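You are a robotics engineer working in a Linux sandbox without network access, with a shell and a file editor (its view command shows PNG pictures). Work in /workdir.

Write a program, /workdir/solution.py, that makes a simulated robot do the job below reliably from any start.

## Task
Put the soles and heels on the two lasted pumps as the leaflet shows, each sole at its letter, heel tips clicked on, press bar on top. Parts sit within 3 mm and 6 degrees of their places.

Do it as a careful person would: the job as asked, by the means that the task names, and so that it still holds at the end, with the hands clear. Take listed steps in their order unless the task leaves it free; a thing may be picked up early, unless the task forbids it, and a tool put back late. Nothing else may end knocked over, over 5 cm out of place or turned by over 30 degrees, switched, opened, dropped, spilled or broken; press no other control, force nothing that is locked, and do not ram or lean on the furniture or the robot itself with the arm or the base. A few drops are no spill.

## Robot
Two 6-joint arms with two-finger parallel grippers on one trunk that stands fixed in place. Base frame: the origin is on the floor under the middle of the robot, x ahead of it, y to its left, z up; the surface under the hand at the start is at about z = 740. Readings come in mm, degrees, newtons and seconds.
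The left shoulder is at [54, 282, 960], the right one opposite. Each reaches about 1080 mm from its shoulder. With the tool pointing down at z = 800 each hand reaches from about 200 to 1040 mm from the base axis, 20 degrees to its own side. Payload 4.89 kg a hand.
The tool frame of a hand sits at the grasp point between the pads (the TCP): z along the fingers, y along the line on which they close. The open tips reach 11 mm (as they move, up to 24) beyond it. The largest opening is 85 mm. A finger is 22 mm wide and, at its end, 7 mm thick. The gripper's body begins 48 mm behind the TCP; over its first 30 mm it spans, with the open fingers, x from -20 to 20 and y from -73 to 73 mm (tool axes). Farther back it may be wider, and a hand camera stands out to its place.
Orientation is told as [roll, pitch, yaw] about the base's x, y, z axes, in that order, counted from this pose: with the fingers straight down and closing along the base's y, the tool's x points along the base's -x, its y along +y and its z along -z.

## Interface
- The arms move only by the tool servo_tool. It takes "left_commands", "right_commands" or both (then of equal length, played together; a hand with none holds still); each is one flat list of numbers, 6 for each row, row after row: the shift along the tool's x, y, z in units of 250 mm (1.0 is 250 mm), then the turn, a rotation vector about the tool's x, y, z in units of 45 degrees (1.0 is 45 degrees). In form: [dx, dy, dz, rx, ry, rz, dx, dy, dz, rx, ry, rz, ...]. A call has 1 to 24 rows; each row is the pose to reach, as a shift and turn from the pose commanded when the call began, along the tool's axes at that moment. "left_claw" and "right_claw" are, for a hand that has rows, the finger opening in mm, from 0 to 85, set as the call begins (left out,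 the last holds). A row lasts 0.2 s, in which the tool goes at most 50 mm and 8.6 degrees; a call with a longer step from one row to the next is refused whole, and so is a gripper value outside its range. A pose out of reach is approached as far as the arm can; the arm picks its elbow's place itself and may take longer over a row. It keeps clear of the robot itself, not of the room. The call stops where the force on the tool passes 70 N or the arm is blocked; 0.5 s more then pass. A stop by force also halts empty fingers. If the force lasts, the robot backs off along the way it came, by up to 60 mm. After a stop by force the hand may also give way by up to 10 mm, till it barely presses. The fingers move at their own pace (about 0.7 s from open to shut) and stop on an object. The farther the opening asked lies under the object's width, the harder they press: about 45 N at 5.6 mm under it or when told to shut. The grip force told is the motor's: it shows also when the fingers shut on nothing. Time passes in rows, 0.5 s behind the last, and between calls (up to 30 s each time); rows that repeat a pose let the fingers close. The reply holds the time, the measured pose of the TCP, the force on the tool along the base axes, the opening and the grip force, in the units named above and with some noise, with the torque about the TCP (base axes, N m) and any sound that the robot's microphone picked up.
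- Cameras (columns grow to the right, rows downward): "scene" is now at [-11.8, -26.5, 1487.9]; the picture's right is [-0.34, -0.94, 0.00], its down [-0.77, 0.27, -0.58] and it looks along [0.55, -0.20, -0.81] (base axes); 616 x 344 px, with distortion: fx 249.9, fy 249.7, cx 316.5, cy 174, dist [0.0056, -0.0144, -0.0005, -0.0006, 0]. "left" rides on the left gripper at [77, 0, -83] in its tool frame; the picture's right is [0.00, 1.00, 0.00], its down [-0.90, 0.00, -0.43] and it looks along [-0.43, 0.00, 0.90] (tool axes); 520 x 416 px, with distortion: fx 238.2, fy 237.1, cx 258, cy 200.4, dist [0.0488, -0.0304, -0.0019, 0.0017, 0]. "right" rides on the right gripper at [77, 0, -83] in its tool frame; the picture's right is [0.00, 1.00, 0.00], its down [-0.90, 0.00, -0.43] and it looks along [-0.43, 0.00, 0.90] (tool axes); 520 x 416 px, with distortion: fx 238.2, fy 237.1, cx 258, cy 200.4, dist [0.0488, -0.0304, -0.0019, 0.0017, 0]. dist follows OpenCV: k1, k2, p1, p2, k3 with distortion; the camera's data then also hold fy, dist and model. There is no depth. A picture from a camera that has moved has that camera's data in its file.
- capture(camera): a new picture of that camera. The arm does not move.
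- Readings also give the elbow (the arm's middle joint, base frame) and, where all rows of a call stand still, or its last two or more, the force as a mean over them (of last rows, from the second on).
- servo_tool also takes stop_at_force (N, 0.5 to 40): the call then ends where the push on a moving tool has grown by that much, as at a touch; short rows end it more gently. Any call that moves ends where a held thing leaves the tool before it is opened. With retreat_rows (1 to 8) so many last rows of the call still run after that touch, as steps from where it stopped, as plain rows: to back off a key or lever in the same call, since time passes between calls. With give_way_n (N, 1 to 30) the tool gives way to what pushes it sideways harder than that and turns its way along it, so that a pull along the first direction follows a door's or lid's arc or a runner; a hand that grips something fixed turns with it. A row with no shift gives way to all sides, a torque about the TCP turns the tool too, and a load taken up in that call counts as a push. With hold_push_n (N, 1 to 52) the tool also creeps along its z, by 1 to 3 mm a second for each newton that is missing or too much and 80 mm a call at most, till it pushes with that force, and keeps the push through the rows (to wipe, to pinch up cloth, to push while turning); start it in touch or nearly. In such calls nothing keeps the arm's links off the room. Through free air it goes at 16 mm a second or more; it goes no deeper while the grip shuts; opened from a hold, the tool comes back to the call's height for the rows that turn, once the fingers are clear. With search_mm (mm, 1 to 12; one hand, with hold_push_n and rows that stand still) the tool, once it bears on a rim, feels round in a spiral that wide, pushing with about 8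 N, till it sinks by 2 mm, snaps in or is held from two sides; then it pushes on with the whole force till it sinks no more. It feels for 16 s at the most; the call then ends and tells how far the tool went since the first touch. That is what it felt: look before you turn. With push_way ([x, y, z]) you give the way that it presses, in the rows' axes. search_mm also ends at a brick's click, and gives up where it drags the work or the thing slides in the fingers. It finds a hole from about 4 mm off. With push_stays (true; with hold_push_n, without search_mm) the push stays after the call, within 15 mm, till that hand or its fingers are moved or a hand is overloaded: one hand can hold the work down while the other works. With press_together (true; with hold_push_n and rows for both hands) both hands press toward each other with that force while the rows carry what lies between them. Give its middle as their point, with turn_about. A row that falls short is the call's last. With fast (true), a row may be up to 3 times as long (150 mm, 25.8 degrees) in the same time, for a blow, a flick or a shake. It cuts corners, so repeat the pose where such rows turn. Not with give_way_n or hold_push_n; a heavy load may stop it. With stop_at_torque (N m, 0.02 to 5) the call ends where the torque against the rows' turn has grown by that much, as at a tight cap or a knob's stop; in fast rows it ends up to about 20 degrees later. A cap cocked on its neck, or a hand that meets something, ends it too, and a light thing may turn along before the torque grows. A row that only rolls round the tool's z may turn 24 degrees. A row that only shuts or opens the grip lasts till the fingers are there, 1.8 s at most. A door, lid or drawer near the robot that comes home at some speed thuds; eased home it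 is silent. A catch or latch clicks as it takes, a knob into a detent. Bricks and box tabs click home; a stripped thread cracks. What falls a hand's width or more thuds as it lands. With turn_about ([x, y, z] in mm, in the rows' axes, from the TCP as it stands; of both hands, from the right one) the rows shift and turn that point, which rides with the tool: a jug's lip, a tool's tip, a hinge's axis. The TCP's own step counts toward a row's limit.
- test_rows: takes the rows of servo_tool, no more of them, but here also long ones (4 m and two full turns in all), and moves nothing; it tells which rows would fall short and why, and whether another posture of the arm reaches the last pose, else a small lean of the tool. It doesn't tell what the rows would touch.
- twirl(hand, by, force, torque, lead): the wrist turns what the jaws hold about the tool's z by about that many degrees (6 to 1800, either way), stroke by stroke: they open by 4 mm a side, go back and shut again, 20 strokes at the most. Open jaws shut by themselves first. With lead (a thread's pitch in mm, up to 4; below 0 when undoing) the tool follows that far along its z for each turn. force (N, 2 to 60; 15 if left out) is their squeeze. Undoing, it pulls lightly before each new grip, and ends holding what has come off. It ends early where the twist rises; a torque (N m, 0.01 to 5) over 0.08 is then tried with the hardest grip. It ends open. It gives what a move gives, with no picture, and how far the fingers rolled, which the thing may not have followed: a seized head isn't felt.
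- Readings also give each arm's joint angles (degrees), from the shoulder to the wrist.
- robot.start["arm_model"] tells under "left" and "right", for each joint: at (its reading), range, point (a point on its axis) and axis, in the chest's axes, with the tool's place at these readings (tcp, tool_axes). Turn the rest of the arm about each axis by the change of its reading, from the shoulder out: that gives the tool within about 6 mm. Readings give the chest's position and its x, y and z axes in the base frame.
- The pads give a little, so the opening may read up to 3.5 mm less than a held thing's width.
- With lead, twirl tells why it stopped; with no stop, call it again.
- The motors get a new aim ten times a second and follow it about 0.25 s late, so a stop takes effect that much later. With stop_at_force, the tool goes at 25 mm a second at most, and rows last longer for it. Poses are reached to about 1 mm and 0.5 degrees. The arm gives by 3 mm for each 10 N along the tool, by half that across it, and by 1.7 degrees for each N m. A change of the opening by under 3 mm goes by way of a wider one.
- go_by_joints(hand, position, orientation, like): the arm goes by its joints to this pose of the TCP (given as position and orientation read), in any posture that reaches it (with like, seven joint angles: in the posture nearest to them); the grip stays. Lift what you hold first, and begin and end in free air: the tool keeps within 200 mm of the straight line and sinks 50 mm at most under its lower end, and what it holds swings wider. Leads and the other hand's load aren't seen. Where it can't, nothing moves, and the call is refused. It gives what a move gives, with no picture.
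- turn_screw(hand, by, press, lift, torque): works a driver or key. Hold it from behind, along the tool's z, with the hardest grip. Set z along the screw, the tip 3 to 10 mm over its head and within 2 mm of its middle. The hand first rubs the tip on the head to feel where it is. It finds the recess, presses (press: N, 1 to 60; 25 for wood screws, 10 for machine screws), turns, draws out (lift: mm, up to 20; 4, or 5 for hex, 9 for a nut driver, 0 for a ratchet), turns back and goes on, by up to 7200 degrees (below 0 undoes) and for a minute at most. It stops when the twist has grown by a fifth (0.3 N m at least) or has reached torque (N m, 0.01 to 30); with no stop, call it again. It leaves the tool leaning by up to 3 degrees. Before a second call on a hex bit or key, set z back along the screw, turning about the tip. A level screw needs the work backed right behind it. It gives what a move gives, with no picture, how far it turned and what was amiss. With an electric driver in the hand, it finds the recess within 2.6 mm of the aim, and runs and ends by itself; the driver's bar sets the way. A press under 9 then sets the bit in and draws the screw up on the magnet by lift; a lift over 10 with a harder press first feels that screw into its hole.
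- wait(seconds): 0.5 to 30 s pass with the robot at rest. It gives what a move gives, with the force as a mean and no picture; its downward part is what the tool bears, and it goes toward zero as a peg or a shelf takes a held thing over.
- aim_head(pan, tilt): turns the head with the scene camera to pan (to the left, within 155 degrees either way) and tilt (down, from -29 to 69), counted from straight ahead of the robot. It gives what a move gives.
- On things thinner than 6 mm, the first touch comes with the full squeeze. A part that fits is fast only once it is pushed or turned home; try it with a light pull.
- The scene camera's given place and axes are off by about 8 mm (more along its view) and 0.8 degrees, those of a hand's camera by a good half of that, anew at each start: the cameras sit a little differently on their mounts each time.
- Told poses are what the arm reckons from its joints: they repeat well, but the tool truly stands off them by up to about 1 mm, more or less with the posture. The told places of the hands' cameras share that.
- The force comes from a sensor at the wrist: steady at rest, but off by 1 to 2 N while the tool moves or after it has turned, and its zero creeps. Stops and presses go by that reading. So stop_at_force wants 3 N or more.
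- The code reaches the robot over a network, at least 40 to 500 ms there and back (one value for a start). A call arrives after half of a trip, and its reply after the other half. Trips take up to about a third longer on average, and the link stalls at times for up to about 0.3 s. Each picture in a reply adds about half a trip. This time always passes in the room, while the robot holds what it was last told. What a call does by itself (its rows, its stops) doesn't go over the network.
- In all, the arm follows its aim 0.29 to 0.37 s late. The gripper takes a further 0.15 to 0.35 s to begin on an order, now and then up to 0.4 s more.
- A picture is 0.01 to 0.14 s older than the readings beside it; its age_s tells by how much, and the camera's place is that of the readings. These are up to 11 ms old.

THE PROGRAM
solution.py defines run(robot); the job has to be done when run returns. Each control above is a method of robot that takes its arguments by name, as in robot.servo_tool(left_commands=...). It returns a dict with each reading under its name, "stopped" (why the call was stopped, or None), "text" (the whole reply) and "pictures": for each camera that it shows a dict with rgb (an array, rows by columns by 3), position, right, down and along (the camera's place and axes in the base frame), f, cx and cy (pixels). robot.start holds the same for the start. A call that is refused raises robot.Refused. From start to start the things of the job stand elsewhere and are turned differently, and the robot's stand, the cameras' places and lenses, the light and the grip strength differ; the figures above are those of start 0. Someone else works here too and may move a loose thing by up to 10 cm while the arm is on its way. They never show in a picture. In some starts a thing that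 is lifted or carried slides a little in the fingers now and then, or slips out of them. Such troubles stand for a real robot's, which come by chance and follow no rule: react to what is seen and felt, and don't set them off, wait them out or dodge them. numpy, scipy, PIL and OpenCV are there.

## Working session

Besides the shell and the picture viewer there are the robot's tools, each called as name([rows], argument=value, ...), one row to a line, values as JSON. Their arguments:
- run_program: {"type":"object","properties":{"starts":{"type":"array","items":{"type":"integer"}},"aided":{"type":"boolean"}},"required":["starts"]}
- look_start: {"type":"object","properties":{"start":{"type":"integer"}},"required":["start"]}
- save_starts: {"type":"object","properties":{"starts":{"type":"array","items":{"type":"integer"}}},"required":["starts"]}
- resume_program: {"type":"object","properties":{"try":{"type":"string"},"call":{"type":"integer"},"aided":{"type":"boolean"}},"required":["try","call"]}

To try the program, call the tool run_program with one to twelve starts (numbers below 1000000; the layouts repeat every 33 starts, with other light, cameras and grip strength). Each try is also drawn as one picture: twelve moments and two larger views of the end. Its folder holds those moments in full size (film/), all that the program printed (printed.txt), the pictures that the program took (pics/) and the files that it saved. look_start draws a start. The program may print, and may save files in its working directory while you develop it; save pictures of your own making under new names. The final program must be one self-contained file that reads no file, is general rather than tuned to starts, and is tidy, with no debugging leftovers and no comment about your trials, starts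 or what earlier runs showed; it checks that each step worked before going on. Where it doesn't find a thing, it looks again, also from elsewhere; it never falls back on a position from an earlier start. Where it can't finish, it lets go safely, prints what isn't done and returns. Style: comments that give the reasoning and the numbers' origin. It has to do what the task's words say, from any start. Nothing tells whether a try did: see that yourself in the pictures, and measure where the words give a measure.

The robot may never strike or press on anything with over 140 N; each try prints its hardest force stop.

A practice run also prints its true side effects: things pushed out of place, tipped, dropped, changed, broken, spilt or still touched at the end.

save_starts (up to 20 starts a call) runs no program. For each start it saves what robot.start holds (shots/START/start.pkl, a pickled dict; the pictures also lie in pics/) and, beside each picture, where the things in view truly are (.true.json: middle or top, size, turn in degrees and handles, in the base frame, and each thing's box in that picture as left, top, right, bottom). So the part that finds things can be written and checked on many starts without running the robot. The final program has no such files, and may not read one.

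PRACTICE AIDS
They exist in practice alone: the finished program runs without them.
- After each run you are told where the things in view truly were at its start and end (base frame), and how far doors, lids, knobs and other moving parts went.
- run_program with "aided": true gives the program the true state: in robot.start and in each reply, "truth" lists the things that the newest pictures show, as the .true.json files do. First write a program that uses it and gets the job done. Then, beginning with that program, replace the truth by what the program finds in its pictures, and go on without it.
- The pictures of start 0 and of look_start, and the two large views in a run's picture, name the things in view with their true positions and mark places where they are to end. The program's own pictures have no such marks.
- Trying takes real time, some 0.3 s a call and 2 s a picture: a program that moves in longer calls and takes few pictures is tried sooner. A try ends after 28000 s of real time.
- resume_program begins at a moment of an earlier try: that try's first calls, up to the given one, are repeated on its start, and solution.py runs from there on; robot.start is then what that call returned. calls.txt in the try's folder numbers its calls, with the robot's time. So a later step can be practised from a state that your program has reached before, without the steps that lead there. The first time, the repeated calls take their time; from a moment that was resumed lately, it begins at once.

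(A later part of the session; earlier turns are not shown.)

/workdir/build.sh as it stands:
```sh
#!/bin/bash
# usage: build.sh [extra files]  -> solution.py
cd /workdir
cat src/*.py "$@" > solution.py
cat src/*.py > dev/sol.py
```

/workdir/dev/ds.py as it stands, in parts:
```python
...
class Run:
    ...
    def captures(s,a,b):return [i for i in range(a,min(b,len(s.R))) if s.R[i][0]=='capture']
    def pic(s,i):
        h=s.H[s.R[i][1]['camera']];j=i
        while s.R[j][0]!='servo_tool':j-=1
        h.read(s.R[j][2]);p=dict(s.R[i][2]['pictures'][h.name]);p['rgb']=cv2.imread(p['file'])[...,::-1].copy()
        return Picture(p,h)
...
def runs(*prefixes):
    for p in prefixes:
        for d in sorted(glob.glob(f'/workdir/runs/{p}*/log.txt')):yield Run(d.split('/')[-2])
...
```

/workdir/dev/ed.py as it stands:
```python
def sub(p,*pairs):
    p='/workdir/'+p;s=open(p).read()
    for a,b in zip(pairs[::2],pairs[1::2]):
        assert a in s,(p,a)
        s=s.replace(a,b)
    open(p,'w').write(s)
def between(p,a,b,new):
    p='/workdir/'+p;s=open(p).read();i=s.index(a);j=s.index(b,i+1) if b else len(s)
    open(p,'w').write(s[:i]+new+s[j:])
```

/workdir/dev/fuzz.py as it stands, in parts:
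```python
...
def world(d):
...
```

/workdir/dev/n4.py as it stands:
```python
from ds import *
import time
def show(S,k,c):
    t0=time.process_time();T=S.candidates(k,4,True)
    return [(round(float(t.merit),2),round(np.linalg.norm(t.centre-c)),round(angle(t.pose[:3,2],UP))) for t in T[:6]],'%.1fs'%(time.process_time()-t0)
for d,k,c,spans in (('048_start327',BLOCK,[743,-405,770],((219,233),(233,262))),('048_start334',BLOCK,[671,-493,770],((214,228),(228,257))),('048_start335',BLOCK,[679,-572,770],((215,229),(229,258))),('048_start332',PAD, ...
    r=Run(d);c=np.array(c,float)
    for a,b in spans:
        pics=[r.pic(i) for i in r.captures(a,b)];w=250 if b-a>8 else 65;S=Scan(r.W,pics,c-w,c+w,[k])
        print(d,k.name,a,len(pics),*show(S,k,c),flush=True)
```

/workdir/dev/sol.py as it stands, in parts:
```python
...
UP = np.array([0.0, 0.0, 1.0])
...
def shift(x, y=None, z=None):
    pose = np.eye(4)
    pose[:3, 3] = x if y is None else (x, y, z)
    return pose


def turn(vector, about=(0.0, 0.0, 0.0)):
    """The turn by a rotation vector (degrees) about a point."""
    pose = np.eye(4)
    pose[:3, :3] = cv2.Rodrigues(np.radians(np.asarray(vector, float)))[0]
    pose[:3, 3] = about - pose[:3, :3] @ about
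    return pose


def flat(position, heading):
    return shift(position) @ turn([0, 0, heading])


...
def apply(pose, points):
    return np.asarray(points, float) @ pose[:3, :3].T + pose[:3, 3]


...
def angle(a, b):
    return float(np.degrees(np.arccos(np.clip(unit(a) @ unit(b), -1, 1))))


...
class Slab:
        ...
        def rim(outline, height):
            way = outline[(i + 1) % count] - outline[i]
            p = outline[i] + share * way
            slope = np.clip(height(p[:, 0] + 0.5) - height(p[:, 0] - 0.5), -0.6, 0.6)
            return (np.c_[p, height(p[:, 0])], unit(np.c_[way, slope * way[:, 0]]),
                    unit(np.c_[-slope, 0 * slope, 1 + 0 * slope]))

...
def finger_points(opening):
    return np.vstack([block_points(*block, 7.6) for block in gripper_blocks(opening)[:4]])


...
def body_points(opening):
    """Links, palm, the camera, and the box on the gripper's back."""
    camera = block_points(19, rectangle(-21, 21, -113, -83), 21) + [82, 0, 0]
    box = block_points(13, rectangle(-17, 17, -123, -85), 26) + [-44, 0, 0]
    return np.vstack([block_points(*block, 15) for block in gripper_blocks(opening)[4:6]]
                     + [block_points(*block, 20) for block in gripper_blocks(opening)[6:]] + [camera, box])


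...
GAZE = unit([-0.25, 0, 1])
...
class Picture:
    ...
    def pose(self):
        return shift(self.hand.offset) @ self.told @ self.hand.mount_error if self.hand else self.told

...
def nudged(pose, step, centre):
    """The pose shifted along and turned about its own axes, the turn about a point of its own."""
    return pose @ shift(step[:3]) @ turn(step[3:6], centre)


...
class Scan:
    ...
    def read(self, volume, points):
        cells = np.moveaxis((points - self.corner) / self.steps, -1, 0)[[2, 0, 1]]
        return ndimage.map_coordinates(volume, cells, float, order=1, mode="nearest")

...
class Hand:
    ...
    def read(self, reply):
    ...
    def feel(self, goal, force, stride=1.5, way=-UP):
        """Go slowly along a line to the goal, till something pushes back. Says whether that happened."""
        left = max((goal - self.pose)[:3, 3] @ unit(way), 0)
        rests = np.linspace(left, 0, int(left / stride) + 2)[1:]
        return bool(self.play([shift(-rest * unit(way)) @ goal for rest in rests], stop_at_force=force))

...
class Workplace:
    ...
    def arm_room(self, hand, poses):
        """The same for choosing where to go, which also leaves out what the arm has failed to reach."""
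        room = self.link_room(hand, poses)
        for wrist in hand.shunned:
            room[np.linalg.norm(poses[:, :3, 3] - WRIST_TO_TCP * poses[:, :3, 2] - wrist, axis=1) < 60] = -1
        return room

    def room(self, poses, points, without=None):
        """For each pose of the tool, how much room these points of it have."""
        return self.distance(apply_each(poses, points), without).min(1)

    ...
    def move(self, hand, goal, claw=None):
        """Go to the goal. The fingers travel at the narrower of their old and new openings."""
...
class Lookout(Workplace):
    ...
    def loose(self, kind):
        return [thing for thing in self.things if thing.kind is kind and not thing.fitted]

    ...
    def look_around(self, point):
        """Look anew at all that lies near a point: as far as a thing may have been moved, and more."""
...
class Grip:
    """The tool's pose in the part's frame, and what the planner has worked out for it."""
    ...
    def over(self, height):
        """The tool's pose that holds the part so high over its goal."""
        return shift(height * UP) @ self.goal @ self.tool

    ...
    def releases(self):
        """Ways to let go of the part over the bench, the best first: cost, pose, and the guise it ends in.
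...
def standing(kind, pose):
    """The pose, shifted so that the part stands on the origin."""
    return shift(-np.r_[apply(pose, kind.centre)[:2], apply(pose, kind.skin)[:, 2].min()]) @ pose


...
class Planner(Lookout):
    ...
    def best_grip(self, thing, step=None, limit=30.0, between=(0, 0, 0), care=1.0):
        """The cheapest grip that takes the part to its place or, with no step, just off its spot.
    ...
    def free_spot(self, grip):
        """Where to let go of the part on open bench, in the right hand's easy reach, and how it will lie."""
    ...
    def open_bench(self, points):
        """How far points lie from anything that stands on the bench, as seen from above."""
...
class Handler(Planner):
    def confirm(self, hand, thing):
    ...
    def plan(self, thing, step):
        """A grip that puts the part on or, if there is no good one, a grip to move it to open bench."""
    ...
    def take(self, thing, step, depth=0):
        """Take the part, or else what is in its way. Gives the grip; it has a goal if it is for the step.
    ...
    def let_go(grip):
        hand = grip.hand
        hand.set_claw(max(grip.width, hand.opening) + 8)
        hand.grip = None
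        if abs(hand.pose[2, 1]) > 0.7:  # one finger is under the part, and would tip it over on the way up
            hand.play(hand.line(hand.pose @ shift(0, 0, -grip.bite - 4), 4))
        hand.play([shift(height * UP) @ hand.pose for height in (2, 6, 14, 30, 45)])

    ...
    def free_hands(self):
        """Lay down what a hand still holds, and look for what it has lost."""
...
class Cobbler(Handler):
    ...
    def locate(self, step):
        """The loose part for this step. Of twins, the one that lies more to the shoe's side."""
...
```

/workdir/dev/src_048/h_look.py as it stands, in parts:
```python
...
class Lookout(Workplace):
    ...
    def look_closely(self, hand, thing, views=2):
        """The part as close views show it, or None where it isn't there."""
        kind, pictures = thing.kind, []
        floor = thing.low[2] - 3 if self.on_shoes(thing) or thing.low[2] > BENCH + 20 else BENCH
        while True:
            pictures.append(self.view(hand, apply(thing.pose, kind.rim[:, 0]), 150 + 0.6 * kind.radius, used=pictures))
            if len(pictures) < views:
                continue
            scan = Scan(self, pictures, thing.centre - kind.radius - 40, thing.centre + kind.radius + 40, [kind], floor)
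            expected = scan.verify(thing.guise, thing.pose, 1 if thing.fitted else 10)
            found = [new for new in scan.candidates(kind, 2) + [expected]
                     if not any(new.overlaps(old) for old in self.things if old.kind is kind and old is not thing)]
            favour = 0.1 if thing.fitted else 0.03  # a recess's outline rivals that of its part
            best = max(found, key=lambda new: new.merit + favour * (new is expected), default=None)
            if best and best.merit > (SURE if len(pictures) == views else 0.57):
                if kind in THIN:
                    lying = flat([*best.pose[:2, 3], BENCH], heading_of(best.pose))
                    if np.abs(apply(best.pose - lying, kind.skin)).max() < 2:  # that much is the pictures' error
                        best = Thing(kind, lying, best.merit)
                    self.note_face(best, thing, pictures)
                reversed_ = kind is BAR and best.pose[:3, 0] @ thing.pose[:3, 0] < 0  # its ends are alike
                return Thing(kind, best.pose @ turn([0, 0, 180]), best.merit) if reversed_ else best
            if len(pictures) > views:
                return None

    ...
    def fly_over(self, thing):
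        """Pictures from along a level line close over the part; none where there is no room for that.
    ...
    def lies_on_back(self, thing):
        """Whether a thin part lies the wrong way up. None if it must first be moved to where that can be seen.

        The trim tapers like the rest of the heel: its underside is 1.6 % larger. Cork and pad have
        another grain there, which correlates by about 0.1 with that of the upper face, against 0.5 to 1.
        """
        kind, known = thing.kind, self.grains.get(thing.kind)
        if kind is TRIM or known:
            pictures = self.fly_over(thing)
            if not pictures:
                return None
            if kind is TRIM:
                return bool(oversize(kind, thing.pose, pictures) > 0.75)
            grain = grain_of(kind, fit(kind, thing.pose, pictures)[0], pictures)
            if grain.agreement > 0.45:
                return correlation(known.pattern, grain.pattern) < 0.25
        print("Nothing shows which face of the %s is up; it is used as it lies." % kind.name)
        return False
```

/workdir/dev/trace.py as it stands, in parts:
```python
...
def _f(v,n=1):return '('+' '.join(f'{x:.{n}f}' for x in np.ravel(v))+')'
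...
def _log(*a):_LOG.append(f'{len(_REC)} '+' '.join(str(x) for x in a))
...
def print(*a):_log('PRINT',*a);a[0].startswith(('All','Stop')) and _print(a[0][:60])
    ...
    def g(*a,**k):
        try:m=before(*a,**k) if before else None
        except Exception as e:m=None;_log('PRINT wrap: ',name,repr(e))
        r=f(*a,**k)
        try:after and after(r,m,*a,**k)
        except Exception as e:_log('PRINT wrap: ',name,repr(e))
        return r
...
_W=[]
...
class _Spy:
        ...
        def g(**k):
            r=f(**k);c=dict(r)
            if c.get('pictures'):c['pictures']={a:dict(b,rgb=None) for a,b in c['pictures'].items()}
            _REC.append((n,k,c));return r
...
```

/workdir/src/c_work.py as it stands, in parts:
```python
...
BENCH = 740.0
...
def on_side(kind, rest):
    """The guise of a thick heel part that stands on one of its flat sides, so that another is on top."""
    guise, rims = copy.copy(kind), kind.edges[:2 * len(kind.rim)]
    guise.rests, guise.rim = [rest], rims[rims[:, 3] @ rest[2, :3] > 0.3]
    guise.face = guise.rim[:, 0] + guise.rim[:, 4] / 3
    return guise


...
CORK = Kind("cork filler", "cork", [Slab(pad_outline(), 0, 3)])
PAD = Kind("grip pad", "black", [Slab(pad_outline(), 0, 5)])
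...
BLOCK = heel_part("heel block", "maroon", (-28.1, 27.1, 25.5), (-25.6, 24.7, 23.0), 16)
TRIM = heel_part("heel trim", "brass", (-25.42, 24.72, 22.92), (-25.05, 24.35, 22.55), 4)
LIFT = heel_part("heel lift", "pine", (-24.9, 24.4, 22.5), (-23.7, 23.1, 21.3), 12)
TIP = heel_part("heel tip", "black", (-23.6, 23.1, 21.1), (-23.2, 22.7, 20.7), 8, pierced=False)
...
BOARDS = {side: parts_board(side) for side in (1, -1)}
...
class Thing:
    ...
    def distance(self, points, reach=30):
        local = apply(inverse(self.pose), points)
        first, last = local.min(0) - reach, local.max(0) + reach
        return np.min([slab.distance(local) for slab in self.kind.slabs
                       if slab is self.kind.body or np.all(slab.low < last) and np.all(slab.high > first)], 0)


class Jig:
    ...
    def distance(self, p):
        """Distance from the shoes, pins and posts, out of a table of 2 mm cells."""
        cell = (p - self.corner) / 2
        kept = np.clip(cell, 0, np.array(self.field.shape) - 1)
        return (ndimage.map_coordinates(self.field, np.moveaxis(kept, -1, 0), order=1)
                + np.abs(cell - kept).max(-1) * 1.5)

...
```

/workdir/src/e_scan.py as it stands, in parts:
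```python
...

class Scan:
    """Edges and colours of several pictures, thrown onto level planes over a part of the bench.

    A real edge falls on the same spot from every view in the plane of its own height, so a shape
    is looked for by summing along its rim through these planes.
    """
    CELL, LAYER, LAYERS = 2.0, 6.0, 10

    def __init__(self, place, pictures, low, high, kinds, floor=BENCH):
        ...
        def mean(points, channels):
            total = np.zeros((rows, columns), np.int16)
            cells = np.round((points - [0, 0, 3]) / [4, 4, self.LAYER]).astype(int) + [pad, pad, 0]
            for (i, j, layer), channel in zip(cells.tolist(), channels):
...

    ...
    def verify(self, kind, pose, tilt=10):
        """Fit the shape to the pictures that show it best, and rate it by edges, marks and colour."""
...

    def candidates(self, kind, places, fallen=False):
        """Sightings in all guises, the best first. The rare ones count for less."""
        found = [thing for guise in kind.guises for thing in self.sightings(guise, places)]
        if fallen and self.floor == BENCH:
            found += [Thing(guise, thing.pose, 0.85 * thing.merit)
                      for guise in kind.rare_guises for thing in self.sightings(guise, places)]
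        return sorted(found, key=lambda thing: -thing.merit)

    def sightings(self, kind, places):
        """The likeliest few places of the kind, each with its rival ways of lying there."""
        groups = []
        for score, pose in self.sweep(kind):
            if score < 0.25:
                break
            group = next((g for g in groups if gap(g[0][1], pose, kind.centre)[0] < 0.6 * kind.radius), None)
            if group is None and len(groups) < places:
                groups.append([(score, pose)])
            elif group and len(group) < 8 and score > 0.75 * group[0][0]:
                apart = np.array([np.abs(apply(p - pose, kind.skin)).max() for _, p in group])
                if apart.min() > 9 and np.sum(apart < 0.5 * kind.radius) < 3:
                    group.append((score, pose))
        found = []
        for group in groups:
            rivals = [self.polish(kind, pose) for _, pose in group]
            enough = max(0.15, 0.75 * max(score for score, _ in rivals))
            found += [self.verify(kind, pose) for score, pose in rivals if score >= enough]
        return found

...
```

```bash
cd /workdir; python - <<'E'
import sys;sys.path.insert(0,'dev')
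from ed import *
sub('src/c_work.py','''    guise.face = guise.rim[:, 0] + guise.rim[:, 4] / 3
''','''    guise.face, guise.marks = guise.rim[:, 0] + guise.rim[:, 4] / 3, kind.marks[:0]
''')
between('src/e_scan.py','    def candidates(','    def sightings(','''    def refit(self, thing):
        """The planes tell a steep part's tilt only roughly, so its fit begins anew from several tilts."""
        for step in np.random.default_rng(0).normal(size=(25, 6)) * [1, 1, 1, 7, 7, 7]:
            rival = self.verify(thing.guise, nudged(thing.pose, step, thing.kind.centre))
            thing = best_first([thing, rival])[0]
        return thing

    def candidates(self, kind, places, fallen=False):
        """Sightings in all guises. The rare ones count for less."""
        found = [thing for guise in kind.guises for thing in self.sightings(guise, places)]
        if fallen and self.floor == BENCH:
            rare = best_first(thing for guise in kind.rare_guises for thing in self.sightings(guise, places)
                              if thing.steep)
            found += [Thing(thing.guise, thing.pose, 0.85 * thing.merit) for thing in map(self.refit, rare[:3])]
        return best_first(found)

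''')
sub('src/e_scan.py','''class Scan:''','''def best_first(things):
    return sorted(things, key=lambda thing: -thing.merit)


class Scan:''')
sub('src/h_look.py','sorted(found, key=lambda thing: -thing.merit)','best_first(found)',
'''            found = [new for new in scan.candidates(kind, 2) + [expected]
''','''            if thing.guise in kind.rare_guises:
                expected = scan.refit(expected)
            found = [new for new in scan.candidates(kind, 2, thing.steep) + [expected]
''',
'''            pictures = self.fly_over(thing)
''','''            pictures = [] if thing.steep else self.fly_over(thing)
''')
E
./build.sh; cd dev; cat > n7.py <<'E'
from ds import *
# phantoms of the rare guises in look_arounds over the boards
for r in list(runs('048'))[int(sys.argv[1])::3]:
    A=[int(l.split()[0]) for l in r.log if ' around ' in l]
    for n in (A[0],A[2]):
        C=r.captures(n-8,n)[-3:];Q=[r.pic(c) for c in C]
        pt=np.mean([p.pose[:3,3]+g*(740-p.pose[2,3])/g[2] for p in Q for g in [p.tool[:3,:3]@GAZE]],0)
        KS=[CORK,PAD,TRIM,BLOCK,LIFT,TIP];S=Scan(r.W,Q,pt-200,pt+200,KS);out=[]
        ALL=[t for c in C for t in r.R[c][2].get('truth') or []]
        for k in KS:
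            T=[np.array(t['centre']) for t in ALL if t['name']==k.name]
            rare=best_first(t for g in k.rare_guises for t in S.sightings(g,4) if t.steep and all(np.linalg.norm(t.centre-c)>45 for c in T))
            if rare:
                t=S.refit(rare[0]);near=min(ALL,key=lambda x:np.linalg.norm(t.centre-x['centre']))
                out.append('%s %.2f%s'%(k.name.split()[1],t.merit,'@'+near['name'].split()[1] if np.linalg.norm(t.centre-near['centre'])<40 else ''))
        print(r.d[-3:],n,' | '.join(out),flush=True)
E
(OMP_NUM_THREADS=1 timeout 150 python n7.py 1 > /tmp/o1 2>&1 &); OMP_NUM_THREADS=1 timeout 100 python n4.py 0;  OMP_NUM_THREADS=1 timeout 100 python n4.py 1; sleep 3; cat /tmp/o1
```

```text
048_start327 heel block 219 3 [(0.69, 0, 99), (0.69, 0, 99), (0.69, 0, 99), (0.24, 11, 149), (0.24, 12, 128), (0.23, 10, 149)] 7.1s
048_start327 heel block 233 14 [(0.65, 0, 99), (0.65, 0, 99), (0.38, 2, 98), (0.25, 4, 134), (0.21, 9, 31), (0.21, 195, 2)] 9.5s
048_start335 heel block 215 3 [(0.61, 1, 99), (0.61, 1, 99), (0.52, 5, 80), (0.21, 12, 153), (0.21, 17, 165), (0.2, 23, 167)] 7.4s
048_start335 heel block 229 13 [(0.69, 1, 99), (0.48, 3, 80), (0.41, 3, 100), (0.24, 133, 1), (0.23, 133, 1), (0.22, 16, 169)] 9.1s
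048_start398 heel tip 384 6 [(0.63, 3, 41), (0.63, 3, 41), (0.63, 3, 41), (0.63, 3, 41), (0.6, 1, 53), (0.6, 1, 53)] 5.9s
048_start398 heel tip 404 2 [(0.66, 1, 53), (0.66, 1, 53), (0.66, 1, 53), (0.42, 5, 46), (0.41, 3, 4), (0.35, 13, 2)] 4.5s
048_start398 heel tip 404 3 [(0.61, 1, 53), (0.44, 3, 41), (0.35, 4, 42), (0.32, 4, 54), (0.27, 13, 11), (0.16, 14, 172)] 4.6s
048_start334 heel block 214 3 [(0.6, 2, 98), (0.45, 6, 66), (0.4, 10, 98), (0.23, 10, 158), (0.23, 10, 159), (0.22, 111, 1)] 7.3s
048_start334 heel block 228 13 [(0.57, 1, 98), (0.4, 14, 84), (0.4, 3, 95), (0.2, 111, 1), (0.19, 111, 1), (0.13, 138, 7)] 10.2s
048_start332 grip pad 169 3 [(0.54, 6, 63), (0.54, 5, 62), (0.5, 8, 55), (0.45, 163, 20), (0.41, 15, 22), (0.39, 162, 16)] 4.1s
048_start332 grip pad 183 12 [(0.67, 12, 38), (0.67, 1, 65), (0.65, 13, 41), (0.6, 169, 32), (0.59, 12, 40), (0.59, 15, 44)] 3.9s
048_start335 heel tip 437 3 [(0.75, 0, 46), (0.75, 0, 46), (0.75, 0, 46), (0.47, 17, 2), (0.46, 18, 5), (0.41, 15, 29)] 4.4s
048_start335 heel tip 450 2 [(0.72, 1, 46), (0.72, 1, 46), (0.72, 1, 46), (0.49, 8, 23), (0.44, 16, 15), (0.4, 16, 15)] 4.5s
325 96 pad 0.51 | block 0.15 | lift 0.27 | tip 0.88
325 188 block 0.13 | lift 0.36 | tip 0.52@pad
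330 119 pad 0.57 | block 0.40 | lift 0.39 | tip 0.93
330 306 filler 0.21@trim | pad 0.22@trim | block 0.09 | lift 0.45 | tip 0.20@trim
```

```bash
cd /workdir; cat > dev/flip8.py <<'E'

# ---- dev experiment: stand parts on their side / lean them on a rest, and take them up again ----
_leaf=leaflet;_RNG=[]
def leaflet():
    r=np.random.default_rng(int(_W[0].robot.start['pictures']['scene']['rgb'].sum()));_RNG.append(r)
    S={s.kind:s for s in _leaf() if s.side==-1}
    return [S[[PAD,TRIM,TIP,CORK][r.integers(4)]],S[BLOCK],S[LIFT]]
def _family(W,k,r):
    if k in(BLOCK,LIFT):
        rest=standing(k,k.rare_guises[-1-r.integers(3)].rests[0])
        spots=np.array([(x,y) for x in range(330,620,30) for y in range(-600,200,30)],float)
        xy=spots[np.argmax(np.minimum(W.open_bench(spots[None])[0],60)+r.uniform(0,5,len(spots)))]
        return np.array([flat([*xy,BENCH],a)@rest for a in range(0,360,45)])
    out=[]
    for b in W.things:
        if b.kind in BOARDS.values():
            sl=b.kind.slabs[4];m=(sl.low+sl.high)/2*[1,1,0]+[0,0,6]
            for a,spin in itertools.product((0,180),(0,90,180,270)):
                P=standing(k,turn([0,62,0])@turn([0,0,spin]));P=b.pose@flat(m,a)@shift(4.5-apply(P,k.skin)[:,0].min(),0,0)@P
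                if W.distance(apply(shift(3*UP)@P,k.skin)).min()>0:out.append(P)
    return np.array(out)
def _d(W,s):
    r=_RNG[0];_log('STEP',s.name,round(_tm.process_time()));k=s.kind
    try:
        W.free_hands();t=W.locate(s);F=_family(W,k,r);rel=Grip.releases
        if not len(F):return
        def ok(g):
            T=F@g.tool;good=T[:,2,2]<-.55
            if good.any():good[good]=W.arm_room(g.hand,T[good])>10
            if good.any():good[good]=(W.room(T[good],finger_points(g.width+8))>1)&(W.room(T[good],body_points(g.width+8))>6)
            return F[good]
        Grip.releases=lambda g:iter([(0,)]*len(ok(g)))
        try:g=W.take(t,None) if W.best_grip(t,limit=9) else None
        finally:Grip.releases=rel
        if not g or g.kind is not k:return _log(' NOSETUP')
        for t in W.loose(k):t.fitted=True
        g.goal=ok(g)[0];W.move(g.hand,g.over(60))
        g.hand.feel(g.over(6),5,4) or g.hand.feel(g.over(0),5)
        W.let_go(g);c=apply(g.goal,k.centre);_log(' DROPTEST',s.name,_f(c,0));W.look_around(c)
    except Setback as e:return print(s.name+': setup '+str(e))
    n0=len(_REC)
    for _ in range(6):
        if len(_REC)-n0>85:break
        try:
            W.free_hands();t=W.locate(s)
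            if _ and not t.steep:
                t=W.confirm(W.right,t)
                if t.pose[2,2]>.9:return _log(' RECOVERED',s.name)
            W.take(t,s)
        except Setback as e:print(s.name+': '+str(e))
    _log(' GAVEUP',s.name)
Cobbler.do=_d
E
./build.sh dev/trace.py dev/flip8.py; cat > dev/n8.py <<'E'
import sys;sys.path.insert(0,'dev')
from fuzz import *
import time
src=open('dev/flip8.py').read();exec(src[src.index('def _family'):src.index('def _d')])
r=np.random.default_rng(int(sys.argv[1]));D=sorted(d[:-8] for d in glob.glob('runs/048_*/log.txt'))
for d in D[int(sys.argv[1])::3]:
  for k in (BLOCK,LIFT,[PAD,TRIM,TIP,CORK][r.integers(4)]):
    world(d);t=min(W.loose(k),key=lambda t:t.centre[1]);F=_family(W,k,r);t0=time.process_time()
    if not len(F):print('nofam');continue
    def ok(g):
            T=F@g.tool;good=T[:,2,2]<-.55
            if good.any():good[good]=W.arm_room(g.hand,T[good])>10
            if good.any():good[good]=(W.room(T[good],finger_points(g.width+8))>1)&(W.room(T[good],body_points(g.width+8))>6)
            return F[good]
    rel=Grip.releases;Grip.releases=lambda g:iter([(0,)]*len(ok(g)));g0=W.best_grip(t,limit=9);Grip.releases=rel
    W.things.remove(t);P=F[0];t=Thing(max(k.rare_guises,key=lambda g:g.rests[0][2,:3]@P[2,:3]),P);W.things.append(t)
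    s=next(s for s in leaflet() if s.kind is k);g=W.plan(t,s)
    if not g:print(d[-3:],k.name,bool(g0),'NO GRIP');continue
    c,pose,gu=next(g.releases());W.free_spot(g)
    print(d[-3:],k.name,'setup',bool(g0),'goal' if g.goal is not None else 'move','c%.1f w%.0f bite %.1f'%(g.cost,g.width,g.bite),'release c%.1f tilt %.0f fall %.0f'%(c,angle(pose[:3,2],UP),apply(pose,k.skin)[:,2].min()),gu is k,'%.0fs'%(time.process_time()-t0),flush=True)
E
(OMP_NUM_THREADS=1 timeout 100 python dev/n8.py 1 > /tmp/o1 2>&1 &); OMP_NUM_THREADS=1 timeout 100 python dev/n8.py 0; sleep 2; cat /tmp/o1; python -c "import solution"
```

```text
324 heel block setup False move c3.2 w16 bite 22.5 release c2.0 tilt 24 fall 7 True 2s
324 heel lift setup True move c5.6 w12 bite 22.5 release c2.0 tilt 24 fall 7 True 4s
324 cork filler setup True goal c14.0 w40 bite 3.3 release c0.0 tilt 0 fall 0 True 6s
328 heel block setup True move c3.2 w16 bite 22.5 release c2.0 tilt 24 fall 7 True 2s
328 heel lift setup False move c3.1 w12 bite 22.5 release c2.0 tilt 24 fall 9 True 3s
328 cork filler setup True goal c14.1 w40 bite 4.4 release c0.0 tilt 0 fall 1 True 7s
334 heel block setup False move c3.2 w16 bite 22.5 release c2.0 tilt 24 fall 7 True 3s
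334 heel lift setup False move c5.6 w12 bite 22.5 release c2.0 tilt 24 fall 7 True 3s
334 heel trim setup True goal c7.2 w46 bite 7.0 release c1.0 tilt 12 fall 0 True 4s
398 heel block setup False move c3.2 w16 bite 22.5 release c2.0 tilt 24 fall 7 True 3s
398 heel lift setup False move c5.6 w12 bite 22.5 release c2.0 tilt 24 fall 7 True 3s
398 heel tip setup True goal c4.4 w42 bite 6.5 release c1.0 tilt 12 fall 0 True 3s
325 heel block setup False move c5.2 w16 bite 22.5 release c2.0 tilt 24 fall 3 True 2s
325 heel lift setup False move c5.6 w12 bite 22.5 release c2.0 tilt 24 fall 7 True 2s
325 heel trim setup True goal c3.3 w46 bite 4.4 release c0.0 tilt 0 fall 0 True 2s
330 heel block setup False move c5.7 w16 bite 22.5 release c2.0 tilt 24 fall 5 True 2s
330 heel lift setup False move c3.1 w12 bite 22.5 release c2.0 tilt 24 fall 9 True 2s
330 heel trim setup True goal c6.9 w46 bite 4.4 release c1.0 tilt 12 fall 0 True 2s
335 heel block setup False move c3.2 w16 bite 22.5 release c2.0 tilt 24 fall 7 True 2s
335 heel lift setup False move c3.1 w12 bite 22.5 release c2.0 tilt 24 fall 9 True 3s
335 cork filler setup True goal c14.0 w40 bite 3.3 release c0.0 tilt 0 fall 0 True 6s
```

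```bash
cd /workdir; sed -i 's/limit=9/limit=20/' dev/flip8.py dev/n8.py; sed -i 's/finger_points(g.width+8))>1)&(W.room(T\[good\],body_points(g.width+8))>6)/finger_points(g.width+8))>1)\&(W.room(T[good],body_points(g.width+8))>4)/' dev/flip8.py dev/n8.py
python - <<'E'
import sys;sys.path.insert(0,'dev')
from ed import *
sub('dev/flip8.py','''        rest=standing(k,k.rare_guises[-1-r.integers(3)].rests[0])
''','''        rests=[standing(k,k.rare_guises[-1-i].rests[0]) for i in r.permutation(3)]
''','@rest for a in range(0,360,45)])','@rest for rest in rests for a in range(0,360,45)])')
E
./build.sh dev/trace.py dev/flip8.py
(OMP_NUM_THREADS=1 timeout 100 python dev/n8.py 1 > /tmp/o1 2>&1 &); OMP_NUM_THREADS=1 timeout 100 python dev/n8.py 0 | cut -c1-40; sleep 2; cut -c1-40 /tmp/o1; python -c "import solution"
```

```text
324 heel block setup True move c3.2 w16 
324 heel lift setup True move c5.6 w12 b
324 cork filler setup True goal c14.0 w4
328 heel block setup True move c3.2 w16 
328 heel lift setup True move c3.1 w12 b
328 heel tip setup True goal c5.9 w42 bi
334 heel block setup True move c3.2 w16 
334 heel lift setup True move c3.8 w12 b
334 grip pad setup True goal c8.1 w40 bi
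398 heel block setup True move c3.2 w16 
398 heel lift setup True move c5.6 w12 b
398 grip pad setup True goal c11.0 w40 b
325 heel block setup False move c5.7 w16
325 heel lift setup False move c3.1 w12 
325 heel trim setup True goal c3.3 w46 b
330 heel block setup True move c5.7 w16 
330 heel lift setup False move c5.6 w12 
330 cork filler setup True goal c13.5 w4
335 heel block setup False move c3.2 w16
335 heel lift setup True move c3.1 w12 b
335 heel tip setup True goal c6.8 w42 bi
```

run_program(starts=[324,327,328,330,334,335,398], aided=true)

```text
start 324: the program ran to its end; ended at 579 s after 206 calls; force stops 0; side effects: none; picture: runs/049_start324/film.png
truly, at the start (base frame, mm): steel shank middle [587.0, 94.0, 758.0], turned -83.0 degrees; cork filler middle [698.0, 56.0, 755.0], turned -90.0 degrees; left outsole middle [648.0, -21.0, 774.0], turned -90.0 degrees; grip pad middle [776.0, 56.0, 756.0], turned -90.0 degrees; heel block middle [323.0, 20.0, 748.0], turned 29.0 degrees; heel trim middle [605.0, 133.0, 756.0], turned -90.0 degrees; heel lift middle [609.0, 242.0, 746.0], turned 27.0 degrees; steel shank middle [464.0, -424.0, 752.0], turned -13.0 degrees; cork filler middle [693.0, -509.0, 755.0], turned -90.0 degrees; right outsole middle [642.0, -432.0, 774.0], turned -90.0 degrees; grip pad middle [771.0, -509.0, 756.0], turned -90.0 degrees; heel block middle [751.0, -666.0, 748.0], turned -177.0 degrees; heel trim middle [601.0, -587.0, 756.0], turned -90.0 degrees; heel lift middle [578.0, -506.0, 752.0], turned -86.0 degrees; press bar middle [383.0, -228.0, 758.0], turned -129.0 degrees; heel tip middle [774.0, 134.0, 758.0], turned -90.0 degrees
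truly, at the end (base frame, mm): steel shank middle [587.0, 94.0, 758.0], turned -83.0 degrees; cork filler middle [698.0, 56.0, 755.0], turned -90.0 degrees; left outsole middle [648.0, -21.0, 774.0], turned -90.0 degrees; grip pad middle [776.0, 56.0, 756.0], turned -90.0 degrees; heel block middle [323.0, 20.0, 748.0], turned 29.0 degrees; heel trim middle [605.0, 133.0, 756.0], turned -90.0 degrees; heel lift middle [609.0, 242.0, 746.0], turned 27.0 degrees; steel shank middle [464.0, -424.0, 752.0], turned -13.0 degrees; cork filler middle [420.0, 61.0, 741.0], turned 9.0 degrees; right outsole middle [642.0, -432.0, 774.0], turned -90.0 degrees; grip pad middle [771.0, -509.0, 756.0], turned -90.0 degrees; heel block middle [340.0, 127.0, 748.0], turned 63.0 degrees; heel trim middle [601.0, -587.0, 756.0], turned -90.0 degrees; heel lift middle [400.0, -365.0, 746.0], turned -30.0 degrees; press bar middle [383.0, -228.0, 758.0], turned -129.0 degrees; heel tip middle [774.0, 134.0, 758.0], turned -90.0 degrees
All parts are on.

start 327: the program ran to its end; ended at 646 s after 252 calls; force stops 0; side effects: none; picture: runs/049_start327/film.png
truly, at the start (base frame, mm): steel shank middle [442.0, 92.0, 752.0], turned 33.0 degrees; cork filler middle [693.0, 119.0, 755.0], turned -90.0 degrees; left outsole middle [642.0, 42.0, 774.0], turned -90.0 degrees; grip pad middle [771.0, 119.0, 756.0], turned -90.0 degrees; heel block middle [467.0, 211.0, 752.0], turned -121.0 degrees; heel trim middle [601.0, 197.0, 756.0], turned -90.0 degrees; heel lift middle [869.0, 191.0, 746.0], turned 45.0 degrees; steel shank middle [447.0, -593.0, 752.0], turned 58.0 degrees; cork filler middle [693.0, -459.0, 755.0], turned -90.0 degrees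; right outsole middle [616.0, -389.0, 755.0], turned -8.0 degrees; grip pad middle [771.0, -459.0, 756.0], turned -90.0 degrees; heel block middle [415.0, -284.0, 748.0], turned -2.0 degrees; heel trim middle [601.0, -537.0, 756.0], turned -90.0 degrees; heel lift middle [880.0, -498.0, 746.0], turned 61.0 degrees; press bar middle [485.0, -157.0, 758.0], turned -87.0 degrees; heel tip middle [769.0, 197.0, 758.0], turned -90.0 degrees
truly, at the end (base frame, mm): steel shank middle [442.0, 92.0, 752.0], turned 33.0 degrees; cork filler middle [693.0, 119.0, 755.0], turned -90.0 degrees; left outsole middle [380.0, -40.0, 748.0], turned -169.0 degrees; grip pad middle [771.0, 119.0, 756.0], turned -90.0 degrees; heel block middle [467.0, 211.0, 752.0], turned -121.0 degrees; heel trim middle [601.0, 197.0, 756.0], turned -90.0 degrees; heel lift middle [869.0, 191.0, 746.0], turned 45.0 degrees; steel shank middle [447.0, -593.0, 752.0], turned 58.0 degrees; cork filler middle [693.0, -459.0, 755.0], turned -90.0 degrees; right outsole middle [340.0, 241.0, 748.0], turned -10.0 degrees; grip pad middle [771.0, -459.0, 756.0], turned -90.0 degrees; heel block middle [401.0, -418.0, 748.0], turned 171.0 degrees; heel trim middle [601.0, -537.0, 756.0], turned -90.0 degrees; heel lift middle [880.0, -498.0, 746.0], turned 61.0 degrees; press bar middle [485.0, -157.0, 758.0], turned -87.0 degrees; heel tip middle [769.0, 197.0, 758.0], turned -90.0 degrees
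All parts are on.

start 328: the program ran to its end; ended at 770 s after 287 calls; force stops 0; side effects: none; picture: runs/049_start328/film.png
truly, at the start (base frame, mm): steel shank middle [447.0, 34.0, 753.0], turned -62.0 degrees; cork filler middle [693.0, -31.0, 755.0], turned -90.0 degrees; left outsole middle [642.0, -108.0, 774.0], turned -90.0 degrees; grip pad middle [771.0, -31.0, 756.0], turned -90.0 degrees; heel block middle [765.0, 169.0, 748.0], turned 75.0 degrees; heel trim middle [601.0, 47.0, 756.0], turned -90.0 degrees; heel lift middle [681.0, 84.0, 752.0], turned 98.0 degrees; steel shank middle [674.0, -622.0, 759.0], turned -6.0 degrees; cork filler middle [810.0, -630.0, 755.0], turned -86.0 degrees; right outsole middle [507.0, -296.0, 753.0], turned 4.0 degrees; grip pad middle [888.0, -625.0, 756.0], turned -86.0 degrees; heel block middle [490.0, -681.0, 748.0], turned 62.0 degrees; heel trim middle [723.0, -714.0, 756.0], turned -86.0 degrees; heel lift middle [745.0, -522.0, 752.0], turned -62.0 degrees; press bar middle [383.0, -301.0, 758.0], turned -75.0 degrees; heel tip middle [769.0, 47.0, 758.0], turned -90.0 degrees
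truly, at the end (base frame, mm): steel shank middle [447.0, 34.0, 753.0], turned -62.0 degrees; cork filler middle [693.0, -31.0, 755.0], turned -90.0 degrees; left outsole middle [653.0, -105.0, 775.0], turned -92.0 degrees; grip pad middle [771.0, -31.0, 756.0], turned -90.0 degrees; heel block middle [765.0, 169.0, 748.0], turned 75.0 degrees; heel trim middle [601.0, 47.0, 756.0], turned -90.0 degrees; heel lift middle [681.0, 84.0, 752.0], turned 98.0 degrees; steel shank middle [674.0, -622.0, 759.0], turned -6.0 degrees; cork filler middle [810.0, -630.0, 755.0], turned -86.0 degrees; right outsole middle [507.0, -296.0, 753.0], turned 4.0 degrees; grip pad middle [888.0, -625.0, 756.0], turned -86.0 degrees; heel block middle [440.0, -461.0, 748.0], turned -128.0 degrees; heel trim middle [620.0, -31.0, 767.0], turned 179.0 degrees; heel lift middle [321.0, 100.0, 746.0], turned 151.0 degrees; press bar middle [383.0, -301.0, 758.0], turned -75.0 degrees; heel tip middle [769.0, 47.0, 758.0], turned -90.0 degrees
All parts are on.

start 330: the program ran to its end; ended at 380 s after 148 calls; force stops 0; side effects: none; picture: runs/049_start330/film.png
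truly, at the start (base frame, mm): steel shank middle [412.0, 136.0, 752.0], turned -176.0 degrees; cork filler middle [736.0, 159.0, 755.0], turned -84.0 degrees; left outsole middle [693.0, 77.0, 774.0], turned -84.0 degrees; grip pad middle [814.0, 166.0, 756.0], turned -84.0 degrees; heel block middle [518.0, 256.0, 754.0], turned 43.0 degrees; heel trim middle [636.0, 227.0, 756.0], turned -84.0 degrees; heel lift middle [725.0, 270.0, 752.0], turned 88.0 degrees; steel shank middle [593.0, -567.0, 764.0], turned 85.0 degrees; cork filler middle [645.0, -471.0, 755.0], turned -93.0 degrees; right outsole middle [484.0, -419.0, 754.0], turned -98.0 degrees; grip pad middle [723.0, -475.0, 756.0], turned -93.0 degrees; heel block middle [418.0, -555.0, 752.0], turned 23.0 degrees; heel trim middle [550.0, -545.0, 756.0], turned -93.0 degrees; heel lift middle [827.0, -503.0, 746.0], turned -75.0 degrees; press bar middle [455.0, -169.0, 758.0], turned -89.0 degrees; heel tip middle [804.0, 244.0, 758.0], turned -84.0 degrees
truly, at the end (base frame, mm): steel shank middle [412.0, 136.0, 752.0], turned -176.0 degrees; cork filler middle [736.0, 159.0, 755.0], turned -84.0 degrees; left outsole middle [693.0, 77.0, 774.0], turned -84.0 degrees; grip pad middle [814.0, 166.0, 756.0], turned -84.0 degrees; heel block middle [518.0, 256.0, 754.0], turned 43.0 degrees; heel trim middle [636.0, 227.0, 756.0], turned -84.0 degrees; heel lift middle [725.0, 270.0, 752.0], turned 88.0 degrees; steel shank middle [593.0, -567.0, 764.0], turned 85.0 degrees; cork filler middle [645.0, -471.0, 755.0], turned -92.0 degrees; right outsole middle [484.0, -419.0, 754.0], turned -98.0 degrees; grip pad middle [340.0, 140.0, 742.0], turned 11.0 degrees; heel block middle [365.0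, -251.0, 748.0], turned 78.0 degrees; heel trim middle [550.0, -545.0, 756.0], turned -93.0 degrees; heel lift middle [827.0, -503.0, 746.0], turned -75.0 degrees; press bar middle [455.0, -169.0, 758.0], turned -89.0 degrees; heel tip middle [804.0, 244.0, 758.0], turned -84.0 degrees
All parts are on.

start 334: the program ran to its end; ended at 625 s after 250 calls; force stops 0; side effects: none; picture: runs/049_start334/film.png
truly, at the start (base frame, mm): steel shank middle [384.0, -190.0, 752.0], turned 170.0 degrees; cork filler middle [695.0, 89.0, 755.0], turned -91.0 degrees; left outsole middle [643.0, 13.0, 774.0], turned -91.0 degrees; grip pad middle [773.0, 88.0, 756.0], turned -91.0 degrees; heel block middle [383.0, -17.0, 748.0], turned 42.0 degrees; heel trim middle [604.0, 168.0, 756.0], turned -91.0 degrees; heel lift middle [914.0, 129.0, 746.0], turned 1.0 degrees; steel shank middle [457.0, -512.0, 752.0], turned 1.0 degrees; cork filler middle [708.0, -510.0, 755.0], turned -92.0 degrees; right outsole middle [660.0, -431.0, 774.0], turned -92.0 degrees; grip pad middle [786.0, -513.0, 756.0], turned -92.0 degrees; heel block middle [532.0, -613.0, 754.0], turned 134.0 degrees; heel trim middle [613.0, -585.0, 756.0], turned -92.0 degrees; heel lift middle [706.0, -624.0, 752.0], turned 79.0 degrees; press bar middle [477.0, -225.0, 758.0], turned -93.0 degrees; heel tip middle [772.0, 166.0, 758.0], turned -91.0 degrees
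truly, at the end (base frame, mm): steel shank middle [384.0, -190.0, 752.0], turned 170.0 degrees; cork filler middle [695.0, 89.0, 755.0], turned -91.0 degrees; left outsole middle [643.0, 13.0, 774.0], turned -91.0 degrees; grip pad middle [773.0, 88.0, 756.0], turned -91.0 degrees; heel block middle [383.0, -17.0, 748.0], turned 42.0 degrees; heel trim middle [604.0, 168.0, 756.0], turned -91.0 degrees; heel lift middle [914.0, 129.0, 746.0], turned 1.0 degrees; steel shank middle [457.0, -512.0, 752.0], turned -2.0 degrees; cork filler middle [708.0, -510.0, 755.0], turned -92.0 degrees; right outsole middle [660.0, -431.0, 774.0], turned -92.0 degrees; grip pad middle [786.0, -513.0, 756.0], turned -92.0 degrees; heel block middle [346.0, 254.0, 748.0], turned 70.0 degrees; heel trim middle [613.0, -585.0, 756.0], turned -92.0 degrees; heel lift middle [318.0, -158.0, 746.0], turned 94.0 degrees; press bar middle [418.0, -166.0, 758.0], turned -91.0 degrees; heel tip middle [772.0, 166.0, 758.0], turned -91.0 degrees
All parts are on.

start 335: the program ran to its end; ended at 638 s after 228 calls; force stops 0; side effects: none; picture: runs/049_start335/film.png
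truly, at the start (base frame, mm): steel shank middle [510.0, -49.0, 753.0], turned -117.0 degrees; cork filler middle [786.0, -27.0, 755.0], turned -89.0 degrees; left outsole middle [737.0, -105.0, 774.0], turned -89.0 degrees; grip pad middle [864.0, -25.0, 756.0], turned -89.0 degrees; heel block middle [414.0, 57.0, 748.0], turned -170.0 degrees; heel trim middle [692.0, 49.0, 756.0], turned -89.0 degrees; heel lift middle [674.0, -19.0, 752.0], turned -21.0 degrees; steel shank middle [527.0, -712.0, 752.0], turned 78.0 degrees; cork filler middle [757.0, -606.0, 755.0], turned -77.0 degrees; right outsole middle [689.0, -543.0, 774.0], turned -77.0 degrees; grip pad middle [833.0, -588.0, 756.0], turned -77.0 degrees; heel block middle [768.0, -711.0, 754.0], turned 62.0 degrees; heel trim middle [684.0, -703.0, 756.0], turned -77.0 degrees; heel lift middle [467.0, -615.0, 746.0], turned 73.0 degrees; press bar middle [393.0, -353.0, 758.0], turned -45.0 degrees; heel tip middle [860.0, 53.0, 758.0], turned -89.0 degrees
truly, at the end (base frame, mm): steel shank middle [510.0, -49.0, 753.0], turned -117.0 degrees; cork filler middle [786.0, -27.0, 755.0], turned -89.0 degrees; left outsole middle [420.0, -139.0, 748.0], turned -150.0 degrees; grip pad middle [864.0, -25.0, 756.0], turned -89.0 degrees; heel block middle [414.0, 57.0, 748.0], turned -170.0 degrees; heel trim middle [692.0, 49.0, 756.0], turned -89.0 degrees; heel lift middle [672.0, -18.0, 752.0], turned -17.0 degrees; steel shank middle [527.0, -712.0, 752.0], turned 78.0 degrees; cork filler middle [757.0, -606.0, 755.0], turned -77.0 degrees; right outsole middle [339.0, 181.0, 748.0], turned 170.0 degrees; grip pad middle [833.0, -588.0, 756.0], turned -77.0 degrees; heel block middle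 [768.0, -711.0, 754.0], turned 62.0 degrees; heel trim middle [711.0, -20.0, 768.0], turned -83.0 degrees; heel lift middle [399.0, -482.0, 746.0], turned -114.0 degrees; press bar middle [393.0, -353.0, 758.0], turned -45.0 degrees; heel tip middle [860.0, 53.0, 758.0], turned -89.0 degrees
All parts are on.

start 398: the program ran to its end; ended at 487 s after 196 calls; force stops 0; side effects: none; picture: runs/049_start398/film.png
truly, at the start (base frame, mm): steel shank middle [587.0, -268.0, 752.0], turned -85.0 degrees; cork filler middle [798.0, -80.0, 755.0], turned -89.0 degrees; left outsole middle [589.0, -100.0, 750.0], turned -94.0 degrees; grip pad middle [876.0, -78.0, 756.0], turned -89.0 degrees; heel block middle [778.0, 21.0, 754.0], turned -14.0 degrees; heel trim middle [704.0, -4.0, 756.0], turned -89.0 degrees; heel lift middle [479.0, 25.0, 746.0], turned 45.0 degrees; steel shank middle [509.0, -453.0, 752.0], turned -3.0 degrees; cork filler middle [672.0, -701.0, 755.0], turned -89.0 degrees; right outsole middle [523.0, -691.0, 771.0], turned -98.0 degrees; grip pad middle [750.0, -699.0, 756.0], turned -89.0 degrees; heel block middle [443.0, -800.0, 752.0], turned 75.0 degrees; heel trim middle [580.0, -780.0, 756.0], turned -89.0 degrees; heel lift middle [852.0, -693.0, 746.0], turned 154.0 degrees; press bar middle [426.0, -385.0, 758.0], turned 101.0 degrees; heel tip middle [872.0, 0.0, 758.0], turned -89.0 degrees
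truly, at the end (base frame, mm): steel shank middle [587.0, -268.0, 752.0], turned -85.0 degrees; cork filler middle [798.0, -80.0, 755.0], turned -89.0 degrees; left outsole middle [589.0, -100.0, 750.0], turned -94.0 degrees; grip pad middle [876.0, -78.0, 756.0], turned -89.0 degrees; heel block middle [778.0, 21.0, 754.0], turned -14.0 degrees; heel trim middle [704.0, -4.0, 756.0], turned -89.0 degrees; heel lift middle [479.0, 25.0, 746.0], turned 45.0 degrees; steel shank middle [509.0, -453.0, 752.0], turned -3.0 degrees; cork filler middle [461.0, -200.0, 741.0], turned 170.0 degrees; right outsole middle [523.0, -691.0, 771.0], turned -98.0 degrees; grip pad middle [750.0, -699.0, 756.0], turned -89.0 degrees; heel block middle [341.0, -200.0, 748.0], turned 53.0 degrees; heel trim middle [580.0, -780.0, 756.0], turned -89.0 degrees; heel lift middle [363.0, 101.0, 746.0], turned 72.0 degrees; press bar middle [426.0, -385.0, 758.0], turned 101.0 degrees; heel tip middle [872.0, 0.0, 758.0], turned -89.0 degrees
All parts are on.
```

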